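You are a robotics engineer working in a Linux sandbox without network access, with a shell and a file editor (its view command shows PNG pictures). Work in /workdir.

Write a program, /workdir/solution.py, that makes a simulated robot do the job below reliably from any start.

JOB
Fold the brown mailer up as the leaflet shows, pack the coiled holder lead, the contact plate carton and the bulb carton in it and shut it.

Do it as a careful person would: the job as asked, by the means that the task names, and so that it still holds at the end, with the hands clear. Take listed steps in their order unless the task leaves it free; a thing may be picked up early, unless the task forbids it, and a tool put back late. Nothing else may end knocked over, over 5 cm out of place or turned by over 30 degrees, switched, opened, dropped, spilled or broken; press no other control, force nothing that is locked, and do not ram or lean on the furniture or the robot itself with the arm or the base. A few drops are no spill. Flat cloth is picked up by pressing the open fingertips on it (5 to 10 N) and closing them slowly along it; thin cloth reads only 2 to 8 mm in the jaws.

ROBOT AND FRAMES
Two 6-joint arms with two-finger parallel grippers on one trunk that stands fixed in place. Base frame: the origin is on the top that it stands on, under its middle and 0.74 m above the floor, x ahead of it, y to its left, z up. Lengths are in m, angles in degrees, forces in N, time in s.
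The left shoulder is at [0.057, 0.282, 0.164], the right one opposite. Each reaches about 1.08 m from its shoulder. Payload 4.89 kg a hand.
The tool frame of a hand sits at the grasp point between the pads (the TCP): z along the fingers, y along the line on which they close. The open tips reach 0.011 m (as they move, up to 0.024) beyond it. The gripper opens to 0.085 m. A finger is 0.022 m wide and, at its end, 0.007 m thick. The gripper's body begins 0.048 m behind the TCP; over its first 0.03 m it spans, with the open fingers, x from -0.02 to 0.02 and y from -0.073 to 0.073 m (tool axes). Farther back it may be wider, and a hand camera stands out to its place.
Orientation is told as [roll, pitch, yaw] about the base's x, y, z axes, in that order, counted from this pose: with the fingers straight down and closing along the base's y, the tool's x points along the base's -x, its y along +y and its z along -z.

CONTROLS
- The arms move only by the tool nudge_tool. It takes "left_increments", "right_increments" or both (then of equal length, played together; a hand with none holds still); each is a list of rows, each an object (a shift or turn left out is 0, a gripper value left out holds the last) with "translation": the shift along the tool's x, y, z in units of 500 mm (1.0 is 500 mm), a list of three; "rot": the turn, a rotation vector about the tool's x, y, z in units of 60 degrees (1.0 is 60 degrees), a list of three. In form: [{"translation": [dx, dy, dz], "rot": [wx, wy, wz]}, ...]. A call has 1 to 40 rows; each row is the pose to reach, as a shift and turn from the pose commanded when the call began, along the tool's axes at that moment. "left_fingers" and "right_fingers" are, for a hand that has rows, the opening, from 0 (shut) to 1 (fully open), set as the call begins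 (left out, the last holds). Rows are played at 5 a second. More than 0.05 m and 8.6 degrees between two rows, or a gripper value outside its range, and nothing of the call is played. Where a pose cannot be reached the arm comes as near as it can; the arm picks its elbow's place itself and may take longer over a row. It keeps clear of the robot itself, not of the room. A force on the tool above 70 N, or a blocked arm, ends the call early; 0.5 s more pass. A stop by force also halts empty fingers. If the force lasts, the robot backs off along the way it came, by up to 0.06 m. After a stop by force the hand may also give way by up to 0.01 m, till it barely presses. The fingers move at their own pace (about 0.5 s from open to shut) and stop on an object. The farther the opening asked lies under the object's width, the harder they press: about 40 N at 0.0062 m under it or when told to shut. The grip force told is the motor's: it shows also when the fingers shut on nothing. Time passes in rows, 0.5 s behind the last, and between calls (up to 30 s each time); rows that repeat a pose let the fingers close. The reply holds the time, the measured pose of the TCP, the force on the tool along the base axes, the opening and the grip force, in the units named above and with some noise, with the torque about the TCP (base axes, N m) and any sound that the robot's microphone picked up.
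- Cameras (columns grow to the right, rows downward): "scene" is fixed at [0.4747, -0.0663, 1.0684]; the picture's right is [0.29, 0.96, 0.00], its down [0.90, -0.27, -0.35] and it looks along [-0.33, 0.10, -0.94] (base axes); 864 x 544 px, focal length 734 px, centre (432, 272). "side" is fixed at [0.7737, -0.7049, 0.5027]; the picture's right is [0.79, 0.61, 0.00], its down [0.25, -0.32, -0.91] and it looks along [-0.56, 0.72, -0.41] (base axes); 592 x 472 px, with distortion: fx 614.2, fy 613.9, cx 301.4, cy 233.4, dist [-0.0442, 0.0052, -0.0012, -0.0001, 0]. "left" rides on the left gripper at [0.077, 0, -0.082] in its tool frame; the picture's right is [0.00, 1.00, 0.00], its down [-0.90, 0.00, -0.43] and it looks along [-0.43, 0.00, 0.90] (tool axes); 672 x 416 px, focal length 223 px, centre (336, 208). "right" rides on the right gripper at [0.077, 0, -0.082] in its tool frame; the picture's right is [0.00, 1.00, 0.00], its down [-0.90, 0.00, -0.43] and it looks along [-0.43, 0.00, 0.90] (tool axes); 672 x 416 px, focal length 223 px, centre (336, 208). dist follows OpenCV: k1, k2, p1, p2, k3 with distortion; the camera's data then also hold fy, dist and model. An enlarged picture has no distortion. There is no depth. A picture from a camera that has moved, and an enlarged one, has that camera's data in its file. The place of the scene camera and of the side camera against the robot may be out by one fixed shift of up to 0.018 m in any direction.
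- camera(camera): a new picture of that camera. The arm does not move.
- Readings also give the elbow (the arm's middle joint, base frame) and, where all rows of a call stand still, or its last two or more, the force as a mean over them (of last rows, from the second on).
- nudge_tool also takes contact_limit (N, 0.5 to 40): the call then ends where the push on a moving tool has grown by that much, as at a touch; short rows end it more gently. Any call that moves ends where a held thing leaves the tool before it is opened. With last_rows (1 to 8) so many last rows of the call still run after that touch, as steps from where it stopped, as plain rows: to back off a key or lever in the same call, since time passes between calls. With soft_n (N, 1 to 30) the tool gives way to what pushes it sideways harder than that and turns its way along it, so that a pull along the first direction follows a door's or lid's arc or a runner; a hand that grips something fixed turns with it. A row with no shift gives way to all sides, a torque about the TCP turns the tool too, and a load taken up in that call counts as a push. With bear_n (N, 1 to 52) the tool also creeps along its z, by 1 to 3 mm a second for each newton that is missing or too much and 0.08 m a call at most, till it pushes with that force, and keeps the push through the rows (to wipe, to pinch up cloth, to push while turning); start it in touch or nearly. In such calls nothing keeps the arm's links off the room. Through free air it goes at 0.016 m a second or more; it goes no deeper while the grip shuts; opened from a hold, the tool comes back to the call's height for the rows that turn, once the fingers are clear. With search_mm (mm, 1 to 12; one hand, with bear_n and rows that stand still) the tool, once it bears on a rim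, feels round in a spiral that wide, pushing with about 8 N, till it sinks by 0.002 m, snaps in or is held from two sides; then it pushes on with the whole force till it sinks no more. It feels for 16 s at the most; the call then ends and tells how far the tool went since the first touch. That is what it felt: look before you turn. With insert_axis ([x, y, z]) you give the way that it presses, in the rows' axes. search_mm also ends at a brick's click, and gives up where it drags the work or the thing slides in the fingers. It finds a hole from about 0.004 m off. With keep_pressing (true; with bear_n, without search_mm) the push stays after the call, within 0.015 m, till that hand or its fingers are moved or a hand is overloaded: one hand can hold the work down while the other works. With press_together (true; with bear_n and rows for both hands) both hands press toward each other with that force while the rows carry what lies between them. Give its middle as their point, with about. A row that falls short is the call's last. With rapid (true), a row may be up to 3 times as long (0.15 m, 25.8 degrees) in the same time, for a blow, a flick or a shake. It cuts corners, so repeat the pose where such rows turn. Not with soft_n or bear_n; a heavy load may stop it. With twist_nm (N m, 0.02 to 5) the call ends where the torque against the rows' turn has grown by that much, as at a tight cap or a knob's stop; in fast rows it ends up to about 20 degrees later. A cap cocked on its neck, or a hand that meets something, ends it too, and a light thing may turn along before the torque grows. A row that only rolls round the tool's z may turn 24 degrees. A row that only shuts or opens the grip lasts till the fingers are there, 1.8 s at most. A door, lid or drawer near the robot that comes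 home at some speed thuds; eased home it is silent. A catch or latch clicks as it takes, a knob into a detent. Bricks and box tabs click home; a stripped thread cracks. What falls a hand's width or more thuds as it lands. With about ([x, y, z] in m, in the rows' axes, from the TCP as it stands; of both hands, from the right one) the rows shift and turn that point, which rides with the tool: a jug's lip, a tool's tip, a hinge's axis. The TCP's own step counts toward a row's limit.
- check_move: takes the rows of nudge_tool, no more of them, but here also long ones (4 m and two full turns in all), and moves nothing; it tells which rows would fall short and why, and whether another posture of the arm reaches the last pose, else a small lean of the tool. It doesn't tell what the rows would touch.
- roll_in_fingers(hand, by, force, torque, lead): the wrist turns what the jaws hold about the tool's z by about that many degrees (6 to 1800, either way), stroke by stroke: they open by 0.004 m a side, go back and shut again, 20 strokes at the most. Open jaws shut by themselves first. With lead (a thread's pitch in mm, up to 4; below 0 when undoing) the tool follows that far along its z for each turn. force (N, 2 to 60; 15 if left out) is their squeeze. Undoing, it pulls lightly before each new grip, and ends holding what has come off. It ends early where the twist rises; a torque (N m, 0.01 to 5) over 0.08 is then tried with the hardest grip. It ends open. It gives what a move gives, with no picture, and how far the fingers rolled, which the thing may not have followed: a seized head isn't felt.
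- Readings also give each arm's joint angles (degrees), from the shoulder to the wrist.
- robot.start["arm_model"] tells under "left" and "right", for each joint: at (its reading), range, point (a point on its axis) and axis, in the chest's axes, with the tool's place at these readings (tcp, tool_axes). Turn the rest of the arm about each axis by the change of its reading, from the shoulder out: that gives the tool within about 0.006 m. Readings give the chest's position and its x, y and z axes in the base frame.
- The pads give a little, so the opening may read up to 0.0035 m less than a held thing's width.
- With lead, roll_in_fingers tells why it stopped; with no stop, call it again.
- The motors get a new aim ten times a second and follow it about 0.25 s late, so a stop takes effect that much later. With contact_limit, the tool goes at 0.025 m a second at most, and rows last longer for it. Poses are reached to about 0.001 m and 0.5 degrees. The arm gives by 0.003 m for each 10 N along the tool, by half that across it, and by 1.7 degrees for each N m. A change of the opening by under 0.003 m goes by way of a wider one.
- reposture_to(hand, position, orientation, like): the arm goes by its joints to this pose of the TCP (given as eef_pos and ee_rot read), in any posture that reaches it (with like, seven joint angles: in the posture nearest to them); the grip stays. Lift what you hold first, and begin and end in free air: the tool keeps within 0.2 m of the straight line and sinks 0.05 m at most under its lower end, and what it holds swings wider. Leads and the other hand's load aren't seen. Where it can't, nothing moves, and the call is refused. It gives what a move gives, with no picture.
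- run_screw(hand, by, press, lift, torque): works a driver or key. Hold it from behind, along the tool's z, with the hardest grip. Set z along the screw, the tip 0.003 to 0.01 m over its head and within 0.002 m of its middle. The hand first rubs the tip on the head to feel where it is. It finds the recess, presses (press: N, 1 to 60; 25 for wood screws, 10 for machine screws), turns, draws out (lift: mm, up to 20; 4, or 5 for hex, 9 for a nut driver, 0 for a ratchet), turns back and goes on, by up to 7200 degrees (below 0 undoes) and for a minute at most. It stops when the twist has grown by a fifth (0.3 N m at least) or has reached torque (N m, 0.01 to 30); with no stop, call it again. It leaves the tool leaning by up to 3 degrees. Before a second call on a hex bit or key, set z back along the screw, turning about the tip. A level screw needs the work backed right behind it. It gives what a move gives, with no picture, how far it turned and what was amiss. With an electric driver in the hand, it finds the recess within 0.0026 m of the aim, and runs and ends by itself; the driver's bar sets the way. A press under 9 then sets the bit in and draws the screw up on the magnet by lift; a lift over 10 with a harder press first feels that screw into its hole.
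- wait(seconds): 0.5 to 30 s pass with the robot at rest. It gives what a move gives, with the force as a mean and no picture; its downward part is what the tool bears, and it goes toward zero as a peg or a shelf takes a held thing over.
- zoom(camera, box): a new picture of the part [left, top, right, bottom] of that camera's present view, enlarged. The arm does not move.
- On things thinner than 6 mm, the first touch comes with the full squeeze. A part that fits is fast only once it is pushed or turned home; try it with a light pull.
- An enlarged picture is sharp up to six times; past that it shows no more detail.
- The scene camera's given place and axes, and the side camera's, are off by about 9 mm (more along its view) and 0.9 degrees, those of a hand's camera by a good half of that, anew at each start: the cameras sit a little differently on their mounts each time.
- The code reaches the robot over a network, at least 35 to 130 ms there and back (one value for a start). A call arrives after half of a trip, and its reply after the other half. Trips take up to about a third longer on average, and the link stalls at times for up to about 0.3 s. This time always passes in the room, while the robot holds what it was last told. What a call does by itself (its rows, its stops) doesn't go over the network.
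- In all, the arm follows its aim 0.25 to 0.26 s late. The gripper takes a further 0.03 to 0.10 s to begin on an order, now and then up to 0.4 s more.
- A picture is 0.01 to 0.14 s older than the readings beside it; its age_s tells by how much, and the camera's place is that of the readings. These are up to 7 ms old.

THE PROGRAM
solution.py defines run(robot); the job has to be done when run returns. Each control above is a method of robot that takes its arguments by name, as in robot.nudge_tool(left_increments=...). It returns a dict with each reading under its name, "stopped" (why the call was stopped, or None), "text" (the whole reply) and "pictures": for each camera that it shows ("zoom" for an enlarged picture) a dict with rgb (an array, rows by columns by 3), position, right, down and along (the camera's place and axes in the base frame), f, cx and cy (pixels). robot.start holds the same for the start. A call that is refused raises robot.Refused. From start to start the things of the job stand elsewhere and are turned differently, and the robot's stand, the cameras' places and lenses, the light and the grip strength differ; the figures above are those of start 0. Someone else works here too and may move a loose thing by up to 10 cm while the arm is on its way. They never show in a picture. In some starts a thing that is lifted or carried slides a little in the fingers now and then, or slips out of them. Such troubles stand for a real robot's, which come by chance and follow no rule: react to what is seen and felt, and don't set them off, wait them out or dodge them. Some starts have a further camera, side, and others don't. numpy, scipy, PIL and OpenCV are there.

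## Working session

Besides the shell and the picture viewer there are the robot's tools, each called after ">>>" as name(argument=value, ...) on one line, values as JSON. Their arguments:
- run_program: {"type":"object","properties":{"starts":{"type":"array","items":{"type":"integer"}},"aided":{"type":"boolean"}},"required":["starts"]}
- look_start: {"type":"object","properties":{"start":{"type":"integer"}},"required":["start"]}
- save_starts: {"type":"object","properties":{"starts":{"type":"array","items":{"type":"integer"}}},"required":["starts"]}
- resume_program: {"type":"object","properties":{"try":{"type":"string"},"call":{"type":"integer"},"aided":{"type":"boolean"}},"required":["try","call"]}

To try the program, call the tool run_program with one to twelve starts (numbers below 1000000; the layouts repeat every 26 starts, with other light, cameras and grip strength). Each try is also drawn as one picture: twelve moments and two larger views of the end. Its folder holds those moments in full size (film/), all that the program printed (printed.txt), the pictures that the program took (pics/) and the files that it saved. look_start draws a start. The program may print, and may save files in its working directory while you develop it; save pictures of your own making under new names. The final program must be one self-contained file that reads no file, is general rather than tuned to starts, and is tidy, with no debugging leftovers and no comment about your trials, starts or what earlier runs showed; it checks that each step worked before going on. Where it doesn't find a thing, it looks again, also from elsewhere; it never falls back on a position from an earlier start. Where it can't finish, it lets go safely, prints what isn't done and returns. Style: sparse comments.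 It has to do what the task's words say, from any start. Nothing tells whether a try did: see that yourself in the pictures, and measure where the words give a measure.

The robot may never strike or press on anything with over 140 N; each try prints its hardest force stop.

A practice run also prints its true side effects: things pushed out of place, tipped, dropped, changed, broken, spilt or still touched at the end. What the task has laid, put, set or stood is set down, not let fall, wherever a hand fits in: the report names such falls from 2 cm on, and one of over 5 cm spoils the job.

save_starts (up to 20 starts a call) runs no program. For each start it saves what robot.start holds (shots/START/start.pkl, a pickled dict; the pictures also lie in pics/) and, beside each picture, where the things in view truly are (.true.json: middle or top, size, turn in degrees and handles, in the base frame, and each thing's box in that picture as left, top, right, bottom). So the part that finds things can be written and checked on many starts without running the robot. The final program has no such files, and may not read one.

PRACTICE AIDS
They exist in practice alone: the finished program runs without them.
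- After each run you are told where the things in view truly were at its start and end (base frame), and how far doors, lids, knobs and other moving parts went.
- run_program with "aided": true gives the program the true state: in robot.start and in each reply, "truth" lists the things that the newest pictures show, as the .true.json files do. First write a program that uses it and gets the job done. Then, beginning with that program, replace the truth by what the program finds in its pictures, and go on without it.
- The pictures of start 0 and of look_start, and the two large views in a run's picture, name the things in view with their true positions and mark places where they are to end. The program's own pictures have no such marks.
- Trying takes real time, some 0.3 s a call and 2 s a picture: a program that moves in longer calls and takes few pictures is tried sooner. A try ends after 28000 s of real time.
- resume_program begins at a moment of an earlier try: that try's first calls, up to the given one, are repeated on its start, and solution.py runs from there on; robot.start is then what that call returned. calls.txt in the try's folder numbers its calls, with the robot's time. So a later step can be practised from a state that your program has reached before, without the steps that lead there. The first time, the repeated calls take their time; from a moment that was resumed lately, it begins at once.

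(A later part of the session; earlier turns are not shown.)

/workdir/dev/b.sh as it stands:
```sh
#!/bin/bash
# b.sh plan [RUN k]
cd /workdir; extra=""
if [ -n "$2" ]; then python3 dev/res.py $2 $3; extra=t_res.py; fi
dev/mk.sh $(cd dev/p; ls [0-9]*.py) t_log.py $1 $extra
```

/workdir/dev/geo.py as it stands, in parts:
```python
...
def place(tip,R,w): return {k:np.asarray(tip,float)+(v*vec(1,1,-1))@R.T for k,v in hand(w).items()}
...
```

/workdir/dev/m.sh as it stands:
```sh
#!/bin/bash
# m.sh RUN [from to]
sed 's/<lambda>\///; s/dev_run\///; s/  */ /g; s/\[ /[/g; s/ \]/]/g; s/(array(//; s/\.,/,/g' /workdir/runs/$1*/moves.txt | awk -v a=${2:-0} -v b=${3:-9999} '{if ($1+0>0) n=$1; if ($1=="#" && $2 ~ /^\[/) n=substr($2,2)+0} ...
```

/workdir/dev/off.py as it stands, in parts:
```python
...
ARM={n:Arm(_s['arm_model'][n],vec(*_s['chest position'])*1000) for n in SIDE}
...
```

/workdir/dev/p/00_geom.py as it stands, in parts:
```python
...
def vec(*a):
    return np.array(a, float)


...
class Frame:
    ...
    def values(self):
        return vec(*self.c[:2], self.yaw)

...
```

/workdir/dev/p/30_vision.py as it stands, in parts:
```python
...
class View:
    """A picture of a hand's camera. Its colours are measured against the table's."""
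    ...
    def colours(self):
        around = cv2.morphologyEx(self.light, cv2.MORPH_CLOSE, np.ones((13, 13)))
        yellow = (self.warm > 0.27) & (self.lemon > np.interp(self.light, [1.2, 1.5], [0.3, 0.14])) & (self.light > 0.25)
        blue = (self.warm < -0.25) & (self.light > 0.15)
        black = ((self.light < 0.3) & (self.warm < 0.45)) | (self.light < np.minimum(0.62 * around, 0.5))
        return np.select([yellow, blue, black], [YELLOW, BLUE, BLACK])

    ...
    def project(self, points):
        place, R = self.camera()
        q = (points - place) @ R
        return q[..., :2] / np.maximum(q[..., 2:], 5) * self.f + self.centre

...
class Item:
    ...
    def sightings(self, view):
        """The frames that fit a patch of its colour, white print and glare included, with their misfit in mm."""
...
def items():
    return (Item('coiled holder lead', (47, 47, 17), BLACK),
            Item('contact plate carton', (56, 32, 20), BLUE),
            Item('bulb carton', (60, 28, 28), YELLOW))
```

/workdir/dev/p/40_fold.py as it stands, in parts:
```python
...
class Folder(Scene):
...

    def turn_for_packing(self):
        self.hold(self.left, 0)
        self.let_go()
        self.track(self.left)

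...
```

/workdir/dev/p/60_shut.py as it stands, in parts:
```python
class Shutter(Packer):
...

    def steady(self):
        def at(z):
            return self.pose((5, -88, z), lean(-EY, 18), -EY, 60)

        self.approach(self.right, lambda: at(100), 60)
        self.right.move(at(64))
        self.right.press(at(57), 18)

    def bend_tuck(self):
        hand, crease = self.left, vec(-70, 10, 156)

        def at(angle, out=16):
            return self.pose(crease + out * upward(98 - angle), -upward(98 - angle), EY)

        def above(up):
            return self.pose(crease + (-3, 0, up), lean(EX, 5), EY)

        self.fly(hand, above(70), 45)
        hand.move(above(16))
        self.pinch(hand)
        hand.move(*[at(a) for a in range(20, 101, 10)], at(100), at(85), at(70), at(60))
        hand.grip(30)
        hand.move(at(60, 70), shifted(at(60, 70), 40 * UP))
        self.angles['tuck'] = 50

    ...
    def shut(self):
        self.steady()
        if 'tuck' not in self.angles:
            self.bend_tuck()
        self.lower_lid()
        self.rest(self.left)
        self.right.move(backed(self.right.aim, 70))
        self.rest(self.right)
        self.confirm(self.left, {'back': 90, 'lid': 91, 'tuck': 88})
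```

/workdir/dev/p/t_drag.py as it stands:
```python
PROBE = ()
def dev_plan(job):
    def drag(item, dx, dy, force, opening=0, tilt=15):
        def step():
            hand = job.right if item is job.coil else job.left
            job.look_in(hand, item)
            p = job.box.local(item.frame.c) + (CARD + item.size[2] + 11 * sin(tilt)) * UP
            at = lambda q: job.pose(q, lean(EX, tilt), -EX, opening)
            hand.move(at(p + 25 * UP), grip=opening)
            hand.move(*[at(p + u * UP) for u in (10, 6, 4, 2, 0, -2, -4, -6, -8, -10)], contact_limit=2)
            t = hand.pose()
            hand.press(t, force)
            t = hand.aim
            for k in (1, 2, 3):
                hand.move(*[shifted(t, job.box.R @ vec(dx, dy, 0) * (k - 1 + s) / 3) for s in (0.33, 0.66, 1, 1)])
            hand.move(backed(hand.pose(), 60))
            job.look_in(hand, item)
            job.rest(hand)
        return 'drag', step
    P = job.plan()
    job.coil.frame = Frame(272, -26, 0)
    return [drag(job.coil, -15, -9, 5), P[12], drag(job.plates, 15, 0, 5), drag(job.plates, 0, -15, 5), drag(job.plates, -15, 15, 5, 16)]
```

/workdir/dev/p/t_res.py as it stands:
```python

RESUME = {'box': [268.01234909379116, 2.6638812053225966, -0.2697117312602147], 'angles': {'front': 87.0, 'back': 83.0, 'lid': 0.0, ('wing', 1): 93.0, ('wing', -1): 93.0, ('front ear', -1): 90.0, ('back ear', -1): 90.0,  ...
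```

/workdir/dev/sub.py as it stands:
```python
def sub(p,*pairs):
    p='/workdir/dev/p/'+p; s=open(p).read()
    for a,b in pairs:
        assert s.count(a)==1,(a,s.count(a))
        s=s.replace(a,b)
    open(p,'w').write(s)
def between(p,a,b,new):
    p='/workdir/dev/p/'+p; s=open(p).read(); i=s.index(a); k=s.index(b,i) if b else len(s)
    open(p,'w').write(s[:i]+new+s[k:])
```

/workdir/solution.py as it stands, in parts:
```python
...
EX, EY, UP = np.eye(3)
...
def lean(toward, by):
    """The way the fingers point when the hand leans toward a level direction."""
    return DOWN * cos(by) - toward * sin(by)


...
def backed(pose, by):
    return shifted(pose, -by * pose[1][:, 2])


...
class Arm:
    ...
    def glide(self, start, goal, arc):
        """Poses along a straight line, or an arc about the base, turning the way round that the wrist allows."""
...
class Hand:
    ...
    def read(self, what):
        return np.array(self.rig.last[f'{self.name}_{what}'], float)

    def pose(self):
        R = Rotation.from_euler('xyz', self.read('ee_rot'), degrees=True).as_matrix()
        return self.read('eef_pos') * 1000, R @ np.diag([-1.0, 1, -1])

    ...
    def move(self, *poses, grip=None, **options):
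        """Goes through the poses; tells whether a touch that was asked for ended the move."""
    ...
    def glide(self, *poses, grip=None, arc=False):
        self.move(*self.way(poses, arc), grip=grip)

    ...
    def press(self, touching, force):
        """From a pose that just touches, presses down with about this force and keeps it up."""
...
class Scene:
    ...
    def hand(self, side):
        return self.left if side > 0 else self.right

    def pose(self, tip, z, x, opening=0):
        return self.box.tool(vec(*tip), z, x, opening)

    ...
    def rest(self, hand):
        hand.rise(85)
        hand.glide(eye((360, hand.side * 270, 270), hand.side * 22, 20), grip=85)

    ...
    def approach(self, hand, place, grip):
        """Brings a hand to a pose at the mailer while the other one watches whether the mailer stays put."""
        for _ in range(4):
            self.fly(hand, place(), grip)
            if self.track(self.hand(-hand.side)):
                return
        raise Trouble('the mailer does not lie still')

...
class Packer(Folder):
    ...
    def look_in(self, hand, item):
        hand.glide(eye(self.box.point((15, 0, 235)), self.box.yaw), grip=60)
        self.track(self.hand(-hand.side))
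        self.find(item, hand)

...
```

```bash
cd /workdir; W=150 dev/m.sh 070 | grep -v "true \[0\|look_in\|rest" | cut -c1-130
```

```text
#== 0 drag at call 382
# [385] fit r2 [268.4 2.3 -0.3] d [0.4 -0.4 0.] agree 0.84 [0.2 0.1 0.1] front=89 back=85 lid=-3 wing+=94 wing-=96 fe-=90 be-=90 f
# [386] spot coile r1 [273.5 -24.1 0.] local [5.2 -26.4] true [272, -26, 12.]), 42.0)
387 logged/step r [7. -26.1 48.5] F[-0.3 -0.4 0.3] o0.0 g17
388 logged/step r [4.6 -25.8 23.8] F[0.3 0.2 0.1] o0.0 g17
389 step/press r [4.8 -26. 23.7] F[-1.8 1.2 6.] o0.0 g11
390 logged/step r [-0.2 -28.3 23.6] F[2.1 -0.2 2.] o0.0 g11
391 logged/step r [-4.9 -31. 23.8] F[0.9 -0.6 5.7] o0.0 g12
392 logged/step r [-9.4 -34.8 23.8] F[1.3 1.9 5.4] o0.0 g12
393 logged/step r [4.7 -35.8 82.4] F[-0.6 0.6 -0.6] o0.0 g16
# [396] fit r2 [259.8 -3.5 -1.] d [-8.6 -5.7 -0.8] agree 0.86 [0.2 0.1 0.1] front=89 back=85 lid=-3 wing+=93 wing-=96 fe-=90 be-=9
# [397] spot coile r1 [259.7 -33.1 0.] local [0.5 -29.6] true [259, -34, 12.]), 41.0)
#== 1 pack the contact plate carton at call 398
400 put_in/take l [3.7 364.9 90.5] F[-1.1 -0.8 -0.2] o56.6 g0
# [401] spot conta l1 [235.9 370.1 -16.4] true [234, 369, 10.]), -16.0)
402 put_in/take l [-18.3 370. 55.2] F[-1. 1.2 -0.3] o56.6 g0
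403 put_in/take l [-31.6 374.1 14.9] F[-0.2 -0. 0.4] o56.6 g0
404 put_in/take l [-34.5 374.2 11.2] F[1.6 0.2 4.2] o31.4 g12
405 put_in/take l [-19.7 369.8 51.6] F[0.2 0.7 -0.5] o31.4 g12
406 pack/put_in l [10.5 200.3 48.9] F[0. -0.6 -0.8] o31.4 g12
# [408] fit r2 [259.8 -2.8 -1.2] d [0.1 0.7 -0.2] agree 1.02 [0.2 0.1 0.1] front=89 back=86 lid=-4 wing+=98 wing-=93 fe-=90 be-=90
409 pack/put_in l [-1.5 31.5 77.5] F[0.3 -0.2 0.] o31.4 g12
410 pack/put_in l [-13.4 39.3 36.9] F[0.7 0.4 -0.4] o31.4 g12
411 set_down/lower l [-12.8 41.6 18.8] F[0.3 -0.3 0.9] o31.4 g12
412 put_in/set_down l [-12.4 41.5 20.] F[0.1 0.7 1.3] o38.2 g1
413 put_in/set_down l [29.7 14.9 86.4] F[-0.9 1. 0.2] o37.8 g0
# [416] fit r2 [259.7 -3.8 -1.1] d [-0.1 -1. 0.1] agree 0.91 [0.2 0.1 0.1] front=89 back=85 lid=-3 wing+=96 wing-=94 fe-=90 be-=90
# [417] spot conta l1 [251. 44.6 -1.4] local [-9.6 48.2] true [250, 42, 13.]), -2.0)
#== 2 drag at call 418
# [421] fit r2 [259.6 -3.8 -1.2] d [-0.1 0. -0.] agree 0.92 [0.2 0.1 0.1] front=89 back=85 lid=-3 wing+=96 wing-=94 fe-=90 be-=90 
# [422] spot conta l1 [250.9 44.3 -1.7] local [-9.6 47.9] true [250, 42, 13.]), -2.0)
423 logged/step l [-8.5 45.7 49.3] F[-0.5 0.5 0.2] o0.1 g17
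424 logged/step l [-8.2 47.6 25.6] F[0.4 -1.3 1.] o0.1 g16
425 step/press l [-8.4 47.7 25.6] F[-0.3 0.5 2.9] o0.1 g11
426 step/press l [-8.4 47.7 25.5] F[-1.3 1. 6.3] o0.1 g11
427 logged/step l [-3.4 48. 25.6] F[-2.6 -0.6 3.] o0.1 g11
428 logged/step l [0.8 47.7 25.3] F[-2.1 -0.3 5.9] o0.1 g11
429 logged/step l [6.3 47.8 25.6] F[-2. -0.6 6.3] o0.1 g11
430 logged/step l [21.5 47.1 83.] F[0.5 0.3 -1.] o0.1 g17
# [433] fit r2 [274.3 -3.6 -1.2] d [14.8 0.1 -0.1] agree 0.90 [0.2 0.1 0.1] front=88 back=85 lid=-3 wing+=97 wing-=94 fe-=90 be-=9
# [434] spot conta l1 [265.8 44.7 -1.6] local [-9.5 48.1] true [265, 42, 13.]), -2.0)
#== 3 drag at call 435
# [438] fit r2 [274.3 -3.6 -1.2] d [-0.1 0. 0.] agree 0.92 [0.2 0.1 0.1] front=89 back=85 lid=-3 wing+=97 wing-=94 fe-=90 be-=90 f
# [439] spot conta l1 [266.1 45.2 -1.8] local [-9.2 48.7] true [265, 42, 13.]), -2.0)
440 logged/step l [-9.1 47.5 51.2] F[0. -0.2 0.5] o0.0 g16
441 logged/step l [-8.1 48.1 25.4] F[0.9 -0.5 0.9] o0.0 g17
442 step/press l [-8.1 48.7 25.3] F[-0.8 -0.6 6.2] o0.0 g11
443 logged/step l [-7.1 44.6 25.4] F[-0.6 3.5 6.5] o0.0 g11
444 logged/step l [-7.5 39.7 25.2] F[0.8 3.5 5.9] o0.0 g11
445 logged/step l [-8. 34.6 25.6] F[0.8 2.3 5.1] o0.0 g12
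446 logged/step l [7.1 35.7 82.6] F[0.5 -1.3 0.2] o0.0 g16
# [449] fit r2 [274.1 -17.6 -1.2] d [-0.1 -14. 0.1] agree 0.88 [0.2 0.1 0.1] front=89 back=85 lid=-3 wing+=96 wing-=94 fe-=90 be-=
# [450] spot conta l1 [265.1 30. -1.6] local [-10. 47.3] true [265, 29, 13.]), -2.0)
#== 4 drag at call 451
# [454] fit r2 [274.2 -17.6 -1.2] d [0.1 -0. -0.1] agree 0.89 [0.2 0.1 0.1] front=89 back=85 lid=-2 wing+=96 wing-=94 fe-=90 be-=9
# [455] spot conta l1 [265.7 31.6 -1.6] local [-9.6 48.9] true [265, 29, 13.]), -2.0)
456 logged/step l [-9. 49.3 51.6] F[0.1 0.7 0.] o15.4 g0
457 logged/step l [-9.6 48.9 26.2] F[0.5 0.6 0.8] o15.4 g0
458 step/press l [-9.6 48.9 26.1] F[-1.3 0.9 6.2] o15.4 g0
459 logged/step l [-13.6 52.9 26.] F[1. -1.1 3.9] o15.4 g0
460 logged/step l [-19.1 59.5 26.3] F[0.2 -1.3 2.] o15.1 g0
461 logged/step l [-23.2 62.6 25.9] F[2.2 -1.3 6.9] o15.6 g0
462 logged/step l [-8.6 61.5 81.6] F[1. -0.2 -0.6] o15.6 g0
# [465] fit r2 [261.5 -3.7 -0.3] d [-12.7 13.9 0.9] agree 0.93 [0.2 0.1 0.1] front=89 back=85 lid=-3 wing+=96 wing-=93 fe-=90 be-=
# [466] spot conta l1 [251.7 45.2 -1.5] local [-10.1 48.8] true [251, 42, 13.]), -1.0)
#END F=90 lbe=89 lfe=89 li=90 lw=92 lo=90 lt=89 rbe=89 rfe=89 ri=88 rw=93 ro=90 rt=92
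```

```bash
cd /workdir; cat > /tmp/e.py <<'E'
exec(open('/workdir/dev/sub.py').read())
between('60_shut.py','    def steady(self):','    def bend_tuck','')
sub('60_shut.py',("self.steady()","self.steady(self.right)"),("""        self.right.move(backed(self.right.aim, 70))
        self.rest(self.right)
""","""        self.release(self.right)
"""))
sub('40_fold.py',("""    def turn_for_packing(self):""",'''    def steady(self, hand):
        """A hand presses on the top of its side wall."""
        def at(z):
            return self.pose((5, hand.side * 88, z), lean(hand.side * EY, 18), hand.side * EY, 60)

        self.approach(hand, lambda: at(100), 60)
        hand.move(at(64))
        hand.press(at(57), 18)

    def release(self, hand):
        hand.move(backed(hand.aim, 70))
        self.rest(hand)

    def turn_for_packing(self):'''))
sub('t_drag.py',("""            p = job.box.local""","""            job.rest(hand); job.steady(job.hand(-hand.side))
            p = job.box.local"""),
("hand.move(at(p + 25 * UP), grip=opening)","hand.glide(backed(at(p), 110), grip=opening); hand.move(at(p + 25 * UP))"),
("""            job.look_in(hand, item)
            job.rest(hand)
        return""","""            job.release(job.hand(-hand.side))
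            job.look_in(hand, item)
            job.rest(hand)
        return"""))
E
python3 /tmp/e.py; dev/b.sh t_drag.py 068_start14 11; sed -i "s/'n': 366/'n': 382/" solution.py
```

```text
resume 068_start14 call 366
built
```

>>> resume_program(try="068_start14", call=382, aided=true)

```text
start 14: the program ran to its end; ended at 908 s after 141 calls; force stops 0; side effects: none; picture: runs/071_start14/film.png
truly, at the start (base frame, m): brown mailer middle [0.237, -0.002, 0.002], turned 117.0 degrees; coiled holder lead middle [0.094, -0.273, 0.009], turned 113.0 degrees; brown mailer inside top [0.233, -0.004, 0.003], turned 117.0 degrees; contact plate carton middle [0.098, 0.234, 0.01], turned -46.0 degrees; bulb carton middle [0.261, 0.217, 0.014], turned -17.0 degrees; brown mailer left front ear middle [0.352, -0.059, 0.002], turned to -0.0 degrees (shut 90.0, open 0.0); brown mailer left inner wall middle [0.314, -0.156, 0.002], turned to -0.0 degrees (shut 90.0, open 0.0); brown mailer left wall top middle [0.301, -0.129, 0.002], turned to -0.0 degrees (shut 90.0, open 0.0); brown mailer left outer wall middle [0.287, -0.101, 0.002], turned to -0.0 degrees (shut 90.0, open 0.0); brown mailer front wall middle [0.307, 0.033, 0.002], turned to 0.0 degrees (shut 90.0, open 0.0)
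truly, at the end (base frame, m): brown mailer middle [0.269, 0.001, 0.002], turned 90.0 degrees; coiled holder lead middle [0.26, -0.036, 0.012], turned 42.0 degrees; brown mailer inside top [0.265, 0.001, 0.003], turned 90.0 degrees; contact plate carton middle [0.279, 0.043, 0.013], turned 1.0 degrees; bulb carton middle [0.265, 0.27, 0.014], turned -36.0 degrees; brown mailer right wall top middle [0.269, 0.081, 0.056], turned to 91.2 degrees (shut 90.0, open 0.0); brown mailer left wall top middle [0.268, -0.079, 0.057], turned to 89.0 degrees (shut 90.0, open 0.0); brown mailer right outer wall middle [0.269, 0.084, 0.029], turned to 89.5 degrees (shut 90.0, open 0.0); brown mailer left outer wall middle [0.268, -0.083, 0.029], turned to 89.5 degrees (shut 90.0, open 0.0); brown mailer right lid wing middle [0.224, 0.072, 0.109], turned to 92.8 degrees (shut 90.0, open 0.0); brown mailer left lid wing middle [0.223, -0.07, 0.109], turned to 92.1 degrees (shut 90.0, open 0.0); brown mailer right inner wall middle [0.269, 0.077, 0.03], turned to 88.0 degrees (shut 90.0, open 0.0); brown mailer left inner wall middle [0.268, -0.076, 0.03], turned to 90.2 degrees (shut 90.0, open 0.0); brown mailer right back ear middle [0.237, 0.081, 0.03], turned to 89.7 degrees (shut 90.0, open 0.0); brown mailer left back ear middle [0.236, -0.079, 0.03], turned to 89.7 degrees (shut 90.0, open 0.0); brown mailer front wall middle [0.32, 0.0, 0.029], turned to 89.7 degrees (shut 90.0, open 0.0)
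truly, parts that move: brown mailer left front ear turns from 90 (shut) to 0 (open) degrees: -0 at the start, -0 to 89.4 on the way, 89.4 at the end; brown mailer left inner wall turns from 90 (shut) to 0 (open) degrees: -0 at the start, -0 to 90.2 on the way, 90.2 at the end; brown mailer left wall top turns from 90 (shut) to 0 (open) degrees: -0 at the start, -0 to 89.2 on the way, 89 at the end; brown mailer left outer wall turns from 90 (shut) to 0 (open) degrees: -0 at the start, -0 to 90.5 on the way, 89.5 at the end; brown mailer front wall turns from 90 (shut) to 0 (open) degrees: 0 at the start, 0 to 89.8 on the way, 89.7 at the end; brown mailer right wall top turns from 90 (shut) to 0 (open) degrees: 91.7 at the start, 91.2 to 91.7 on the way, 91.2 at the end; brown mailer right front ear turns from 90 (shut) to 0 (open) degrees: 89.4 at the start, 89.4 to 89.8 on the way, 89.8 at the end; brown mailer right outer wall turns from 90 (shut) to 0 (open) degrees: 89.5 at the start, 89.5 to 90.5 on the way, 89.5 at the end
DONE 519
```

```bash
cd /workdir; W=150 dev/m.sh 071 | grep -v "true \[0\|look_in\|rest\|fit \|take\|put_in\|fly" | cut -c1-130
```

```text
#== 0 drag at call 382
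# [386] spot coile r1 [273.5 -24.1 0.] local [5.2 -26.4] true [272, -26, 12.]), 42.0)
391 step/steady l [5.3 88. 63.5] F[0.2 0.7 0.5] o60.2 g0
392 steady/press l [5. 89.5 56.5] F[0. 0.2 -0.4] o60.2 g0
393 steady/press l [6.3 86.9 55.9] F[-1.1 2.9 13.4] o62.3 g4
394 steady/press l [6.6 86.9 55.6] F[-2.1 2.5 16.7] o63.4 g5
395 logged/step l [6.2 87. 55.5] F[-1. 0.1 14.3] o62.2 g4 r [32. -26.4 127.9] F[-0.1 0.4 -0.4] o0.0 g17
396 logged/step l [6.3 87. 55.6] F[-2.3 1.5 15.1] o62.7 g4 r [8.7 -25.8 49.6] F[-0.1 0.3 0.2] o0.0 g17
397 logged/step l [6.7 86.7 56.] F[0.6 1.1 3.2] o60.4 g0 r [4.2 -26. 23.5] F[-0.2 -0.6 0.7] o0.0 g16
398 step/press r [4.2 -26.1 23.5] F[-1.6 1.5 5.6] o0.0 g11
399 logged/step r [-0.5 -29.2 23.6] F[0.4 0.7 5.4] o0.0 g11
400 logged/step r [-4.8 -32. 23.5] F[0.7 0.7 3.6] o0.0 g11
401 logged/step r [-10.3 -35.2 23.7] F[0.9 1.6 5.3] o0.0 g11
402 logged/step r [5.8 -36.7 82.6] F[-0.6 -0.2 -0.6] o0.0 g16
403 step/release l [7.8 108.6 123.4] F[0. -0.7 0.] o60.4 g0
# [408] spot coile r1 [260.6 -36. 0.] local [-7.7 -35.6] true [260, -37, 12.]), 42.0)
#== 1 pack the contact plate carton at call 409
# [412] spot conta l1 [235.7 369.9 -16.4] true [234, 369, 10.]), -16.0)
# [420] STOP stopped in row 9 (left hand): the held thing left the tool; the commanded pose is now the 
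# [426] spot conta l1 None true [278, 44, 13.]), 0.0)
# [435] spot conta l4 [278.5 44.6 1.8] local [9.3 44.7] true [278, 44, 13.]), 0.0)
#== 2 drag at call 436
# [440] spot conta l1 [279.3 45.9 -0.1] local [10.1 45.8] true [278, 44, 13.]), 0.0)
445 step/steady r [4.3 -88.8 64.8] F[0.1 -0.1 0.4] o60.4 g0
446 steady/press r [5.7 -87.4 57.] F[-1.5 -0.8 6.2] o61.4 g1
447 steady/press r [6.1 -86.7 56.7] F[-1.8 -1.7 12.] o62.4 g3
448 steady/press r [6. -86.6 56.5] F[-1.1 -1.4 15.] o62.9 g5
449 steady/press r [6.2 -86.5 56.5] F[-1.7 -1.8 17.4] o63.6 g5
450 logged/step l [39.2 46. 133.4] F[0.5 0.3 -0.1] o0.2 g18 r [6.1 -86.5 56.5] F[-1.2 -0.5 16.5] o63.6 g6
451 logged/step l [11.2 46.4 49.4] F[-0.2 -0.4 -0.1] o0.2 g17 r [6.1 -86.5 56.5] F[-1.5 -0.9 17.4] o63.6 g5
452 logged/step l [11.6 46. 25.6] F[-0.2 0.3 -0.1] o0.2 g17 r [6.2 -86.3 57.1] F[-0.5 -1.5 4.9] o60.5 g0
453 step/press l [11.6 45.9 25.5] F[1.1 2.1 5.8] o0.2 g11 r [6.2 -86.3 57.1] F[0. -0.4 5.] o60.5 g1
454 logged/step l [14.8 46.4 25.5] F[-3.1 -0.7 7.7] o0.2 g11 r [6.2 -86.3 57.1] F[0.5 -1.1 5.5] o60.5 g0
455 logged/step l [20.2 46.2 25.5] F[-3.6 0.9 7.3] o0.2 g11 r [6.2 -86.3 57.1] F[0.1 0.2 3.7] o60.5 g0
456 logged/step l [25. 46. 25.5] F[-3.5 0.2 6.] o0.2 g11 r [6.2 -86.3 57.1] F[0.1 -0.8 5.] o60.5 g1
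457 logged/step l [40.4 46.4 83.2] F[-0.7 0.1 -0.6] o0.2 g18 r [6.2 -86.3 57.2] F[-0.2 -1.6 6.1] o60.8 g1
458 step/release r [8. -109.2 123.8] F[0.5 -0.3 0.6] o60.6 g0
# [463] spot conta l1 [289.4 46.3 -0.1] local [20. 45.3] true [289, 44, 13.]), 0.0)
#== 3 drag at call 464
# [468] spot conta l1 [289.1 45.8 0.2] local [19.5 45.2] true [289, 44, 13.]), 0.0)
473 step/steady r [4.2 -89.3 63.6] F[-0.3 -0.4 0.4] o60.4 g0
474 steady/press r [5.3 -87.1 56.9] F[-0.7 -0.6 3.9] o60.7 g1
475 steady/press r [5.6 -86.6 56.9] F[-0.5 -0.6 11.1] o61.9 g3
476 steady/press r [5.8 -86.1 56.8] F[-1.5 -1.6 14.2] o62.8 g4
477 steady/press r [5.5 -86.1 56.5] F[-1.1 -1.9 16.3] o63.4 g6
478 logged/step l [49.1 44. 127.7] F[0.7 0.2 0.1] o0.0 g15 r [5.4 -86.5 56.5] F[-0.8 0.1 16.8] o63.4 g5
479 logged/step l [21.1 45.9 50.2] F[0.3 -0.2 0.4] o0.0 g15 r [5.6 -86.6 56.4] F[-1.3 -0.7 17.5] o63.4 g5
480 logged/step l [19.1 45.5 25.6] F[-0.4 -1. 0.4] o0.0 g15 r [5.4 -86.4 57.1] F[1.5 -1.1 5.3] o60.8 g1
481 step/press l [18.9 45.4 25.5] F[0.7 1.2 5.5] o0.0 g11 r [5.4 -86.4 57.1] F[0.8 -0.7 4.3] o60.8 g1
482 logged/step l [19.6 40.8 25.4] F[-0.2 3.1 5.8] o0.0 g11 r [5.4 -86.4 57.1] F[2. -1. 4.5] o60.8 g1
483 logged/step l [19.6 36. 25.5] F[-0.1 3.9 6.4] o0.0 g11 r [5.4 -86.4 57.1] F[0.5 -1. 4.8] o60.8 g1
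484 logged/step l [19.6 31.6 25.5] F[-1. 4.8 9.6] o0.0 g11 r [5.4 -86.4 57.1] F[0.3 -1.2 4.4] o60.8 g0
485 logged/step l [34.6 30.6 83.3] F[-0.4 -0.4 0.7] o0.0 g15 r [5.4 -86.3 57.1] F[-0.6 0.1 4.4] o60.8 g2
486 step/release r [5.9 -109.8 120.8] F[-0.5 -1.2 -0.2] o60.4 g0
# [491] spot conta l1 [289.6 34.6 0.8] local [20. 33.2] true [289, 33, 13.]), 0.0)
#== 4 drag at call 492
# [496] spot conta l1 [289.8 34.7 0.9] local [20. 33.5] true [289, 33, 13.]), 0.0)
501 step/steady r [5.8 -87.6 64.4] F[0.9 0.2 0.2] o60.4 g0
502 steady/press r [4.8 -87.9 57.] F[1.6 0.2 5.8] o61.0 g1
503 steady/press r [4.7 -87.6 56.3] F[0.1 -0.9 14.] o62.9 g4
504 steady/press r [4.3 -88. 56.1] F[0.3 -0.2 16.3] o63.4 g5
505 logged/step l [48.4 33.4 132.1] F[-0.4 -0.3 1.4] o16.2 g0 r [4.5 -87.6 56.1] F[1. -0.4 16.9] o63.4 g6
506 logged/step l [19.3 32.9 51.4] F[0.5 0.4 0.4] o16.2 g0 r [4.4 -87.6 56.1] F[0.5 -0.1 16.2] o63.4 g5
507 logged/step l [22.1 34.9 26.3] F[0.2 0. 1.] o16.2 g0 r [4.3 -87.4 56.7] F[0.2 -0.1 3.8] o61.0 g1
508 step/press l [22.6 34.9 26.1] F[-1.4 1.4 6.4] o17.0 g1 r [4.3 -87.4 56.7] F[0.2 -0.4 4.4] o61.0 g1
509 logged/step l [19.4 38.7 26.2] F[1.5 -2.2 3.8] o15.8 g0 r [4.3 -87.4 56.7] F[-0.1 -0.2 3.8] o61.0 g0
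510 logged/step l [14.8 44. 25.8] F[2. -2.5 4.6] o16.6 g0 r [4.3 -87.4 56.7] F[0.4 0.1 4.4] o61.0 g1
511 logged/step l [9.6 48.7 26.] F[1.8 -1.1 4.9] o16.6 g1 r [4.3 -87.4 56.7] F[0.8 -0.3 3.9] o61.0 g1
512 logged/step l [25.4 49.7 84.5] F[0.5 -0.1 0.4] o15.8 g0 r [4.3 -87.4 56.8] F[0.1 -0.2 5.] o61.0 g1
513 step/release r [4.7 -109.6 121.8] F[-0.7 0.2 0.5] o60.4 g0
# [518] spot conta l1 [279.7 45.1 0.6] local [10.6 43.4] true [279, 43, 13.]), 1.0)
#END F=90 lbe=90 li=90 lw=92 lo=90 lt=89 rbe=90 ri=88 rw=93 ro=90 rt=91
```

```bash
cd /workdir
for it in coile conta bulb; do echo $it; grep -h "spot $it.*local" runs/06[5-8]*/log.txt | sed 's/.*local//; s/true.*//' | tr -d '\n' | tr -s ' '; echo; done; grep -h "None" runs/06[5-8]*/log.txt | cut -c1-100
```

```text
coile
 [-11.1 -37.7] [-13.1 -35. ] [-12.3 -36.4] [-11.3 -35.7] [-12.1 -37.1] [-11.9 -37. ] [-12.4 -35.8] [-11. -35.2] [-12.6 -33.8] [-12.4 -36.1] [-11.6 -34.5] [-11.5 -35.6] [-12.9 -36.1] [-11.8 -36.3] [ 3.3 -28.8] [-13.1 -34.9] [-12.5 -33.9] 
conta
 [-8.2 42.8] [-7.6 40.8] [-8.5 42.8] [-7.9 43. ] [-8. 43.5] [-7.7 45.2] [-9.3 45.2] [-7.8 45.2] [-9. 45.8] [-8.3 45.3] [-8.3 47.3] [-8.7 41.2] [-7.4 43.5] [-8.8 43.3] [-8.2 45. ] [-9.2 42. ] [-10.4 44.3] 
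bulb
 [-6.2 4.4] [-4.2 5.7] [-5.6 0.1] [-8. -1.6] [-5.2 1.3] [-5.8 1.4] [-4.7 6.5] [-3.4 2.4] [-5. 6.] [-2.6 3.4] [-3.2 3.2] [-4.6 6.3] [-1.9 6.7] [-6.5 5.9] [-4.9 1.9] [-4.9 4.5] 
   [296] spot conta l1 None   true (array([262.,  46.,  13.]), -180.0)
   [305] spot conta l4 None   true (array([262.,  46.,  13.]), -180.0)
   [383] spot coile r1 None   true (array([272., -26.,  12.]), 42.0)
```

```bash
cd /workdir; grep "None" runs/06[5-8]*/log.txt | cut -c1-100; cat dev/show.py; cat dev/items_eval.py; cat dev/off.py | head -40
```

```text
runs/065_start11/log.txt:   [296] spot conta l1 None   true (array([262.,  46.,  13.]), -180.0)
runs/065_start11/log.txt:   [305] spot conta l4 None   true (array([262.,  46.,  13.]), -180.0)
runs/068_start14/log.txt:   [383] spot coile r1 None   true (array([272., -26.,  12.]), 42.0)
"""show.py RUN n1,n2,.. [cols width] : overlays of the logged model state (before the fit; F=1: refit on the shots together)"""
exec(open('/workdir/dev/off.py').read())
run=sorted(glob.glob('/workdir/runs/*'),key=os.path.getmtime)[-1] if sys.argv[1]=='-' else sorted(glob.glob('/workdir/runs/%s*'%sys.argv[1]))[0]
D=pickle.load(open(run+'/dev.pkl','rb'))
def view_of(s):
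    rig=types.SimpleNamespace(edge=s['edge'],hands=[types.SimpleNamespace(arm=a) for a in ARM.values()]); h=types.SimpleNamespace(name=s['hand'],mount=s['mount'],cast=s['cast'])
    return View(rig,s['pic'],h)
if __name__=='__main__':
    want=[int(a) for a in sys.argv[2].split(',')] if sys.argv[2]!='all' else [s['n'] for s in D['shots'] if s['box'] is not None]
    cols,w=(int(sys.argv[3]),int(sys.argv[4])) if len(sys.argv)>3 else (2,800)
    ims=[]
    for s in D['shots']:
        if s['n'] in want:
            v=view_of(s); f,a,ag=Frame(*s['box']),s['angles'],0
            if os.environ.get('F'): f,a,ag,db=fit_mailer([v],f,a)
            im=cv2.resize(draw(v,s['pic'],f,a),(w,w*416//672),interpolation=cv2.INTER_AREA); cv2.putText(im,f"{s['n']} {s['hand']} {ag:.2f}",(5,18),0,.6,(0,255,255),2); ims.append(im)
    while len(ims)%cols: ims.append(ims[0]*0)
    cv2.imwrite('/tmp/a.png',np.vstack([np.hstack(ims[r:r+cols]) for r in range(0,len(ims),cols)]))
"""items_eval.py RUN.. : item detection on all logged shots against truth"""
exec(open('/workdir/dev/off.py').read())
tot={}
for r in sys.argv[1:]:
  for run in sorted(glob.glob(f'/workdir/runs/{r}*')):
    if not os.path.exists(run+'/dev.pkl'): continue
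    for s in pickle.load(open(run+'/dev.pkl','rb'))['shots']:
        if s['cast'] is None: continue
        v=View(types.SimpleNamespace(edge=s['edge'],hands=[types.SimpleNamespace(arm=a) for a in ARM.values()]),s['pic'],types.SimpleNamespace(name=s['hand'],mount=s['mount'],cast=s['cast']))
        for it in items():
            t=s['truth'].get(it.name); f=it.sightings(v)
            if not t:
                if f: print(run[-11:],s['n'],it.name[:5],'FALSE',[(round(m,1),g.values()) for m,g in f])
                continue
            c=vec(*t['centre'])*1000; good=[(m,g) for m,g in f if norm((g.c-c)[:2])<12]; px=v.project(c)
            if len(good)<len(f): print(run[-11:],s['n'],it.name[:5],'EXTRA',[(round(m,1),g.values()) for m,g in f],c)
            if good:
                m,g=good[0]; tot.setdefault(it.name,[]).append((norm((g.c-c)[:2]),0 if it.round else abs((g.yaw-t['yaw']+90)%180-90),m))
            elif 60<px[0]<610 and 40<px[1]<250 and norm(c-v.place)<330: print(run[-11:],s['n'],it.name[:5],'MISS',px.round(),round(norm(c-v.place)))
for k,a in tot.items(): print(k,len(a),np.median(a,0),np.max(a,0))
"""offline helpers: exec the program parts"""
import pickle,glob,json,time,sys,types,os
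for f in sorted(glob.glob('/workdir/dev/p/[0-9]*.py')): exec(compile(open(f).read(),f,'exec'))
np.set_printoptions(suppress=True,precision=2,linewidth=170)
def truth(n):
    T={}
    for f in glob.glob(f'/workdir/shots/{n%26}/pics/*.true.json'):
        for t in json.load(open(f))['things']: T[t['name']]=t
    return T
def true_frame(T):
    known={'brown mailer':(0,0),'brown mailer front wall':(51.3,0),'brown mailer back wall':(-51.3,0),'brown mailer left outer wall':(0,-82.9),'brown mailer right outer wall':(0,82.9)}
    for side,s in (('left',-1),('right',1)):
        if abs(T.get(f'brown mailer {side} outer wall',{}).get('now',9))<2:
            known[f'brown mailer {side} wall top']=(0,s*138.1); known[f'brown mailer {side} inner wall']=(0,s*145.3)
    A=np.array([complex(*v) for k,v in known.items() if k in T]); B=np.array([complex(*T[k].get('pivot',T[k]['centre'])[:2]) for k in known if k in T])*1000
    r=np.sum((B-B.mean())*np.conj(A-A.mean())); r/=abs(r); c=B.mean()-r*A.mean()
    return Frame(c.real,c.imag,math.degrees(np.angle(r)))
def fake():
    rig=types.SimpleNamespace(edge=280)
    H={n:types.SimpleNamespace(name=n,mount=np.zeros(6),cast=None) for n in SIDE}
    return rig,H
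def draw(view,pic,frame,angles,zoom=2):
    im=cv2.resize(pic['rgb'][...,::-1],None,fx=zoom,fy=zoom,interpolation=cv2.INTER_CUBIC)
    _,_,px,n=silhouette(view,frame,angles); off=card_edges(view,px,n,2)
    for p,o in zip(px,off): cv2.circle(im,tuple(np.int32((p+.5)*zoom)),2,(0,0,255) if np.isnan(o) else (0,255,0),-1)
    return im
_s=pickle.load(open('/workdir/shots/8/start.pkl','rb'))
ARM={n:Arm(_s['arm_model'][n],vec(*_s['chest position'])*1000) for n in SIDE}
def info(h,pose):
    q=ARM[h].posture(pose)
    if q is None: return 'none'
    _,_,p,d=ARM[h].forward(q)
    return f"q1 {q[0]:.0f} q3 {q[2]:.0f} q5 {q[4]:.0f} q6 {q[5]:.0f} elbow {p[2].round()} wrist {norm((p[4]-ARM[h].base)[:2]):.0f} z {p[3][2]:.0f} {p[4][2]:.0f}"
def skeleton(h,pose):
    q=ARM[h].posture(pose)
    if q is None: return None
    _,_,p,d=ARM[h].forward(q)
    pts=[p[1],p[2],p[3],p[4],p[5],backed(pose,100)[0]]
    return np.concatenate([np.linspace(a,b,12) for a,b in zip(pts,pts[1:])])
def gap(pl,pr):
```

```bash
cd /workdir; time python3 dev/items_eval.py 065 066 067 068 071 2>&1 | cut -c1-170 | tail -60
```

```text
068_start14 5 coile EXTRA [(3.5, array([ 104.91, -262.73,    0.29]))] [  94. -273.    9.]
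068_start14 5 conta EXTRA [(2.5, array([106.58, 224.3 , 134.72]))] [ 98. 234.  10.]
068_start14 7 coile EXTRA [(5.2, array([ 106.06, -258.53,   38.18]))] [  94. -273.    9.]
068_start14 9 bulb  EXTRA [(3.0, array([258.45, 204.9 , 164.83]))] [261. 217.  14.]
068_start14 422 coile MISS [ 61. 219.] 288
068_start14 422 conta MISS [147. 203.] 236
068_start14 422 bulb  MISS [334. 234.] 135
068_start14 423 bulb  EXTRA [(4.9, array([266.55, 280.14, -24.87]))] [284. 201.  54.]
068_start14 431 conta MISS [144. 207.] 238
068_start14 431 bulb  MISS [334. 234.] 135
068_start14 432 bulb  EXTRA [(5.7, array([263.53, 290.02, -25.83]))] [283. 203.  56.]
068_start14 436 conta MISS [144. 207.] 238
068_start14 436 bulb  MISS [334. 234.] 134
068_start14 437 bulb  EXTRA [(5.3, array([263.21, 290.68, 154.3 ]))] [283. 203.  57.]
068_start14 460 coile MISS [ 61. 222.] 289
068_start14 460 conta MISS [145. 205.] 238
068_start14 460 bulb  MISS [334. 234.] 135
068_start14 461 bulb  EXTRA [(5.1, array([264.48, 283.08, 154.92]))] [283. 203.  54.]
068_start14 465 conta MISS [147. 205.] 238
068_start14 465 bulb  MISS [334. 233.] 135
068_start14 466 bulb  EXTRA [(5.3, array([264.19, 285.65, -25.79]))] [283. 202.  55.]
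068_start14 470 conta MISS [145. 204.] 235
068_start14 470 bulb  MISS [334. 234.] 138
068_start14 471 bulb  EXTRA [(4.7, array([267.79, 274.12, -24.3 ]))] [284. 201.  51.]
068_start14 495 conta MISS [144. 205.] 238
068_start14 495 bulb  MISS [334. 232.] 134
068_start14 496 bulb  EXTRA [(4.9, array([264.09, 289.73, -25.01]))] [283. 203.  56.]
068_start14 502 conta MISS [144. 201.] 237
068_start14 502 bulb  MISS [334. 233.] 134
068_start14 503 bulb  EXTRA [(4.9, array([266.24, 287.73, 155.3 ]))] [285. 203.  55.]
068_start14 511 conta MISS [141. 204.] 238
068_start14 511 bulb  MISS [333. 233.] 133
068_start14 512 bulb  EXTRA [(5.0, array([265.26, 286.84, -25.02]))] [283. 205.  54.]
068_start17 5 conta EXTRA [(1.7, array([-18.11, 243.77, 110.93]))] [ -6. 239.  10.]
068_start17 7 conta EXTRA [(1.6, array([-17.09, 244.24, 106.84]))] [ -6. 239.  10.]
/068_start5 5 coile EXTRA [(3.7, array([ 252.16, -311.8 , -137.96]))] [ 259. -324.    9.]
/068_start5 14 coile EXTRA [(0.8, array([ 258.57, -346.71,    0.67]))] [ 259. -324.    9.]
/068_start5 14 conta EXTRA [(3.0, array([ -7.11, 148.6 ,  73.55]))] [  9. 147.  10.]
/068_start5 16 conta EXTRA [(2.0, array([-14.66, 154.43,  64.82]))] [  9. 147.  10.]
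/068_start5 16 bulb  EXTRA [(1.4, array([153.58, 247.42,   0.35]))] [169. 234.  14.]
/068_start5 221 bulb  EXTRA [(2.0, array([166.21, 233.26, 185.99])), (3.9, array([227.16, -90.24,  36.54]))] [169. 234.  14.]
/068_start5 297 conta MISS [338. 248.] 131
/068_start5 317 conta MISS [151. 198.] 236
/068_start5 317 bulb  MISS [338. 228.] 135
/068_start5 331 coile MISS [349. 208.] 223
/068_start9 5 coile EXTRA [(4.1, array([  21.27, -263.31,  -16.37]))] [  14. -274.    9.]
/068_start9 14 bulb  EXTRA [(1.7, array([118.46, 256.15,  78.5 ]))] [122. 244.  14.]
/068_start9 267 bulb  EXTRA [(4.8, array([ 168.56, -109.82,   52.74]))] [246. 350.  14.]
/068_start9 363 conta MISS [148. 205.] 238
/068_start9 363 bulb  MISS [339. 234.] 136
/068_start9 364 bulb  EXTRA [(4.8, array([204.53, 292.57, 183.8 ]))] [228. 195.  55.]
/068_start9 377 coile MISS [356. 213.] 224
071_start14 389 coile MISS [333. 250.] 271
071_start14 444 coile MISS [348. 212.] 222
071_start14 472 coile MISS [349. 211.] 222
071_start14 500 coile MISS [352. 209.] 223
071_start14 500 conta EXTRA [(1.5, array([289.99,  45.07, 183.39]))] [289.  33.  13.]
contact plate carton 781 [1.81 0.98 1.54] [11.84 74.27  5.9 ]
coiled holder lead 611 [1.44 0.   1.87] [11.62  0.    5.83]
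bulb carton 759 [2.09 2.12 2.54] [11.96 46.3   5.81]
real	1m24.179s
user	1m20.718s
sys	0m4.179s
```

```bash
cd /workdir; ls runs | tail -4; grep -n "def " dev/p/40_fold.py dev/p/50_pack.py dev/p/60_shut.py | cut -c1-110
```

```text
068_start9
069_start14
070_start14
071_start14
dev/p/40_fold.py:3:def on_wall(end, angle, r, y, inward=0):
dev/p/40_fold.py:12:    def pinch(self, hand):
dev/p/40_fold.py:16:    def check_hold(self, hand):
dev/p/40_fold.py:20:    def slide(self, hand, *goals):
dev/p/40_fold.py:28:    def station(self, yaw):
dev/p/40_fold.py:32:    def stationed(self, yaw):
dev/p/40_fold.py:35:    def way_to_station(self):
dev/p/40_fold.py:39:    def prise_front(self, hand, y):
dev/p/40_fold.py:41:        def at(angle, overlap):
dev/p/40_fold.py:44:        def push(angle):
dev/p/40_fold.py:63:    def pin(self, hand):
dev/p/40_fold.py:65:        def at(tilt, heading, up):
dev/p/40_fold.py:79:    def scoop_front(self, hand, y, bent):
dev/p/40_fold.py:81:        def at(angle, r, inward=0):
dev/p/40_fold.py:96:    def raise_front(self):
dev/p/40_fold.py:100:        def at(angle):
dev/p/40_fold.py:120:    def raise_back(self):
dev/p/40_fold.py:124:        def at(angle, lift=0):
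dev/p/40_fold.py:146:    def hold(self, hand, yaw):
dev/p/40_fold.py:148:        def at(z):
dev/p/40_fold.py:162:    def present(self, side):
dev/p/40_fold.py:166:    def let_go(self):
dev/p/40_fold.py:172:    def steady(self, hand):
dev/p/40_fold.py:174:        def at(z):
dev/p/40_fold.py:181:    def release(self, hand):
dev/p/40_fold.py:185:    def turn_for_packing(self):
dev/p/40_fold.py:190:    def against(self, point, normal, z, x):
dev/p/40_fold.py:195:    def fold_ear(self, end, side):
dev/p/40_fold.py:200:        def at(angle):
dev/p/40_fold.py:211:    def straighten_back(self, side):
dev/p/40_fold.py:216:    def fold_ears(self, side):
dev/p/40_fold.py:224:    def close_side(self, side):
dev/p/40_fold.py:229:        def at(out, up, tilt, offset, opening=wide):
dev/p/40_fold.py:233:        def raised(a):
dev/p/40_fold.py:237:        def rolled(a):
dev/p/40_fold.py:250:    def seat_tab(self, side, clicks):
dev/p/40_fold.py:254:        def at(pad, up=17, opening=85):
dev/p/40_fold.py:276:    def fold_wing(self, side):
dev/p/40_fold.py:281:        def at(out, x, tilt=0, offset=wide / 2, opening=wide):
dev/p/40_fold.py:285:        def rolled(a):
dev/p/50_pack.py:6:    def __init__(self, item, turn, tilt, high):
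dev/p/50_pack.py:12:    def at(self, frame, floor=0, roll=0):
dev/p/50_pack.py:19:    def within(self, box, x, y, floor, roll=0):
dev/p/50_pack.py:22:    def near(self, frame):
dev/p/50_pack.py:25:    def over(self, frame):
dev/p/50_pack.py:28:    def way(self, frame):
dev/p/50_pack.py:35:    def others(self, item):
dev/p/50_pack.py:38:    def inside(self, item):
dev/p/50_pack.py:42:    def grasps(self, item, frame, box, packing):
dev/p/50_pack.py:57:    def ready(self, item, frame):
dev/p/50_pack.py:63:    def take(self, hand, grasp):
dev/p/50_pack.py:78:    def holds(self, hand, grasp):
dev/p/50_pack.py:82:    def lower(self, hand, pose, limit):
dev/p/50_pack.py:91:    def set_down(self, hand, pose):
dev/p/50_pack.py:100:    def put_back(self, hand):
dev/p/50_pack.py:107:    def swept(self):
dev/p/50_pack.py:114:    def free_places(self, item, swept):
dev/p/50_pack.py:125:    def park(self, item, swept):
dev/p/50_pack.py:140:    def clear_table(self):
dev/p/50_pack.py:151:    def put_in(self, item, x, y, roll):
dev/p/50_pack.py:156:        def way():
dev/p/50_pack.py:176:    def look_in(self, hand, item):
dev/p/50_pack.py:181:    def pack(self, item, x, y, roll):
dev/p/60_shut.py:6:    def bend_tuck(self):
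dev/p/60_shut.py:9:        def at(angle, out=16):
dev/p/60_shut.py:12:        def above(up):
dev/p/60_shut.py:23:    def lower_lid(self):
dev/p/60_shut.py:27:        def at(slope, tilt, opening, inset=12, hinge=-51):
dev/p/60_shut.py:31:        def clamp(slope, tuck):
dev/p/60_shut.py:48:    def shut(self):
```

```bash
cd /workdir; cat > /tmp/c.py <<'E'
exec(open('/workdir/dev/off.py').read())
ims=[]
for run,n in (('065_start11',296),('068_start5',331),('068_start9',377),('071_start14',444)):
    s=[s for s in pickle.load(open(f'/workdir/runs/{run}/dev.pkl','rb'))['shots'] if s['n']==n][0]
    v=View(types.SimpleNamespace(edge=s['edge'],hands=[types.SimpleNamespace(arm=a) for a in ARM.values()]),s['pic'],types.SimpleNamespace(name=s['hand'],mount=s['mount'],cast=s['cast']))
    print(run,n,s['hand'],[(it.name[:5],[round(m,1) for m,g in it.sightings(v)]) for it in items()])
    im=s['pic']['rgb'][120:300,216:456,::-1]; c=np.array([[0,0,0],[200,200,200],[255,0,0],[0,255,255]],np.uint8)[v.colours[120:300,216:456]]
    ims.append(np.vstack([cv2.resize(a,None,fx=1.5,fy=1.5) for a in (im,c)]))
cv2.imwrite('/tmp/a.png',np.hstack(ims))
E
python3 /tmp/c.py
```

```text
065_start11 296 left [('coile', [0.4]), ('conta', []), ('bulb ', [])]
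068_start5 331 right [('coile', []), ('conta', []), ('bulb ', [2.0])]
068_start9 377 right [('coile', []), ('conta', []), ('bulb ', [1.2])]
071_start14 444 right [('coile', []), ('conta', []), ('bulb ', [2.4])]
```

View /tmp/a.png

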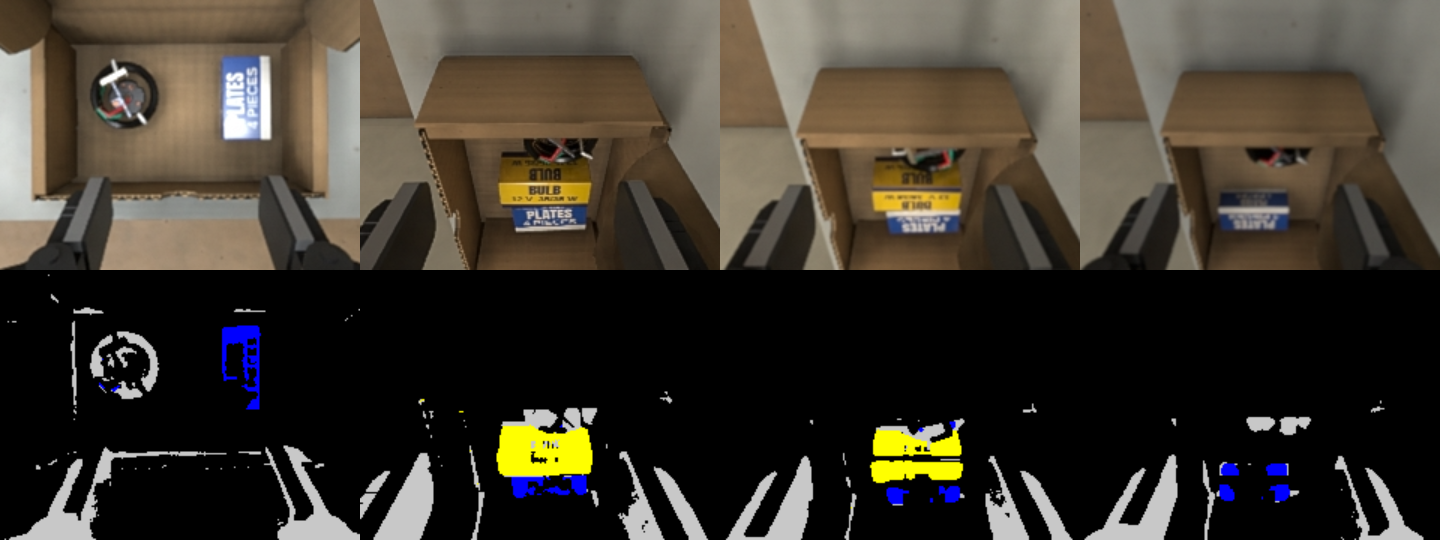

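```bash
cd /workdir; cat > /tmp/c.py <<'E'
exec(open('/workdir/dev/off.py').read())
ims=[]
for s in pickle.load(open(f'/workdir/runs/065_start11/dev.pkl','rb'))['shots']:
    if not 296<=s['n']<=303: continue
    view=View(types.SimpleNamespace(edge=s['edge'],hands=[types.SimpleNamespace(arm=a) for a in ARM.values()]),s['pic'],types.SimpleNamespace(name=s['hand'],mount=s['mount'],cast=s['cast']))
    self=items()[1]
    gap = 1 + 2 * max(3, round(4 * view.f / (view.place[2] - self.size[2])))
    mask = np.uint8(view.colours == self.colour)
    mask |= cv2.dilate(mask, np.ones((4 * gap, 4 * gap))) & (view.light > 1.45) & (view.lemon < 0.3)
    m2 = cv2.morphologyEx(mask, cv2.MORPH_CLOSE, np.ones((gap, gap)))
    px=np.int32(view.project(vec(262,46,23))); print(s['n'],gap,px,[round(m,1) for m,g in self.sightings(view)])
    sl=np.s_[max(0,px[1]-60):max(0,px[1]-60)+120,px[0]-60:px[0]+60]
    im=s['pic']['rgb'][sl][...,::-1]
    ims.append(np.vstack([cv2.resize(a,(300,300)) for a in (im,np.dstack([(mask*120+m2*120)[sl]]*3))]))
cv2.imwrite('/tmp/a.png',np.hstack(ims))
E
python3 /tmp/c.py
```

```text
296 9 [379 183] []
298 9 [209 146] []
300 7 [339 235] []
302 7 [344 243] []
```

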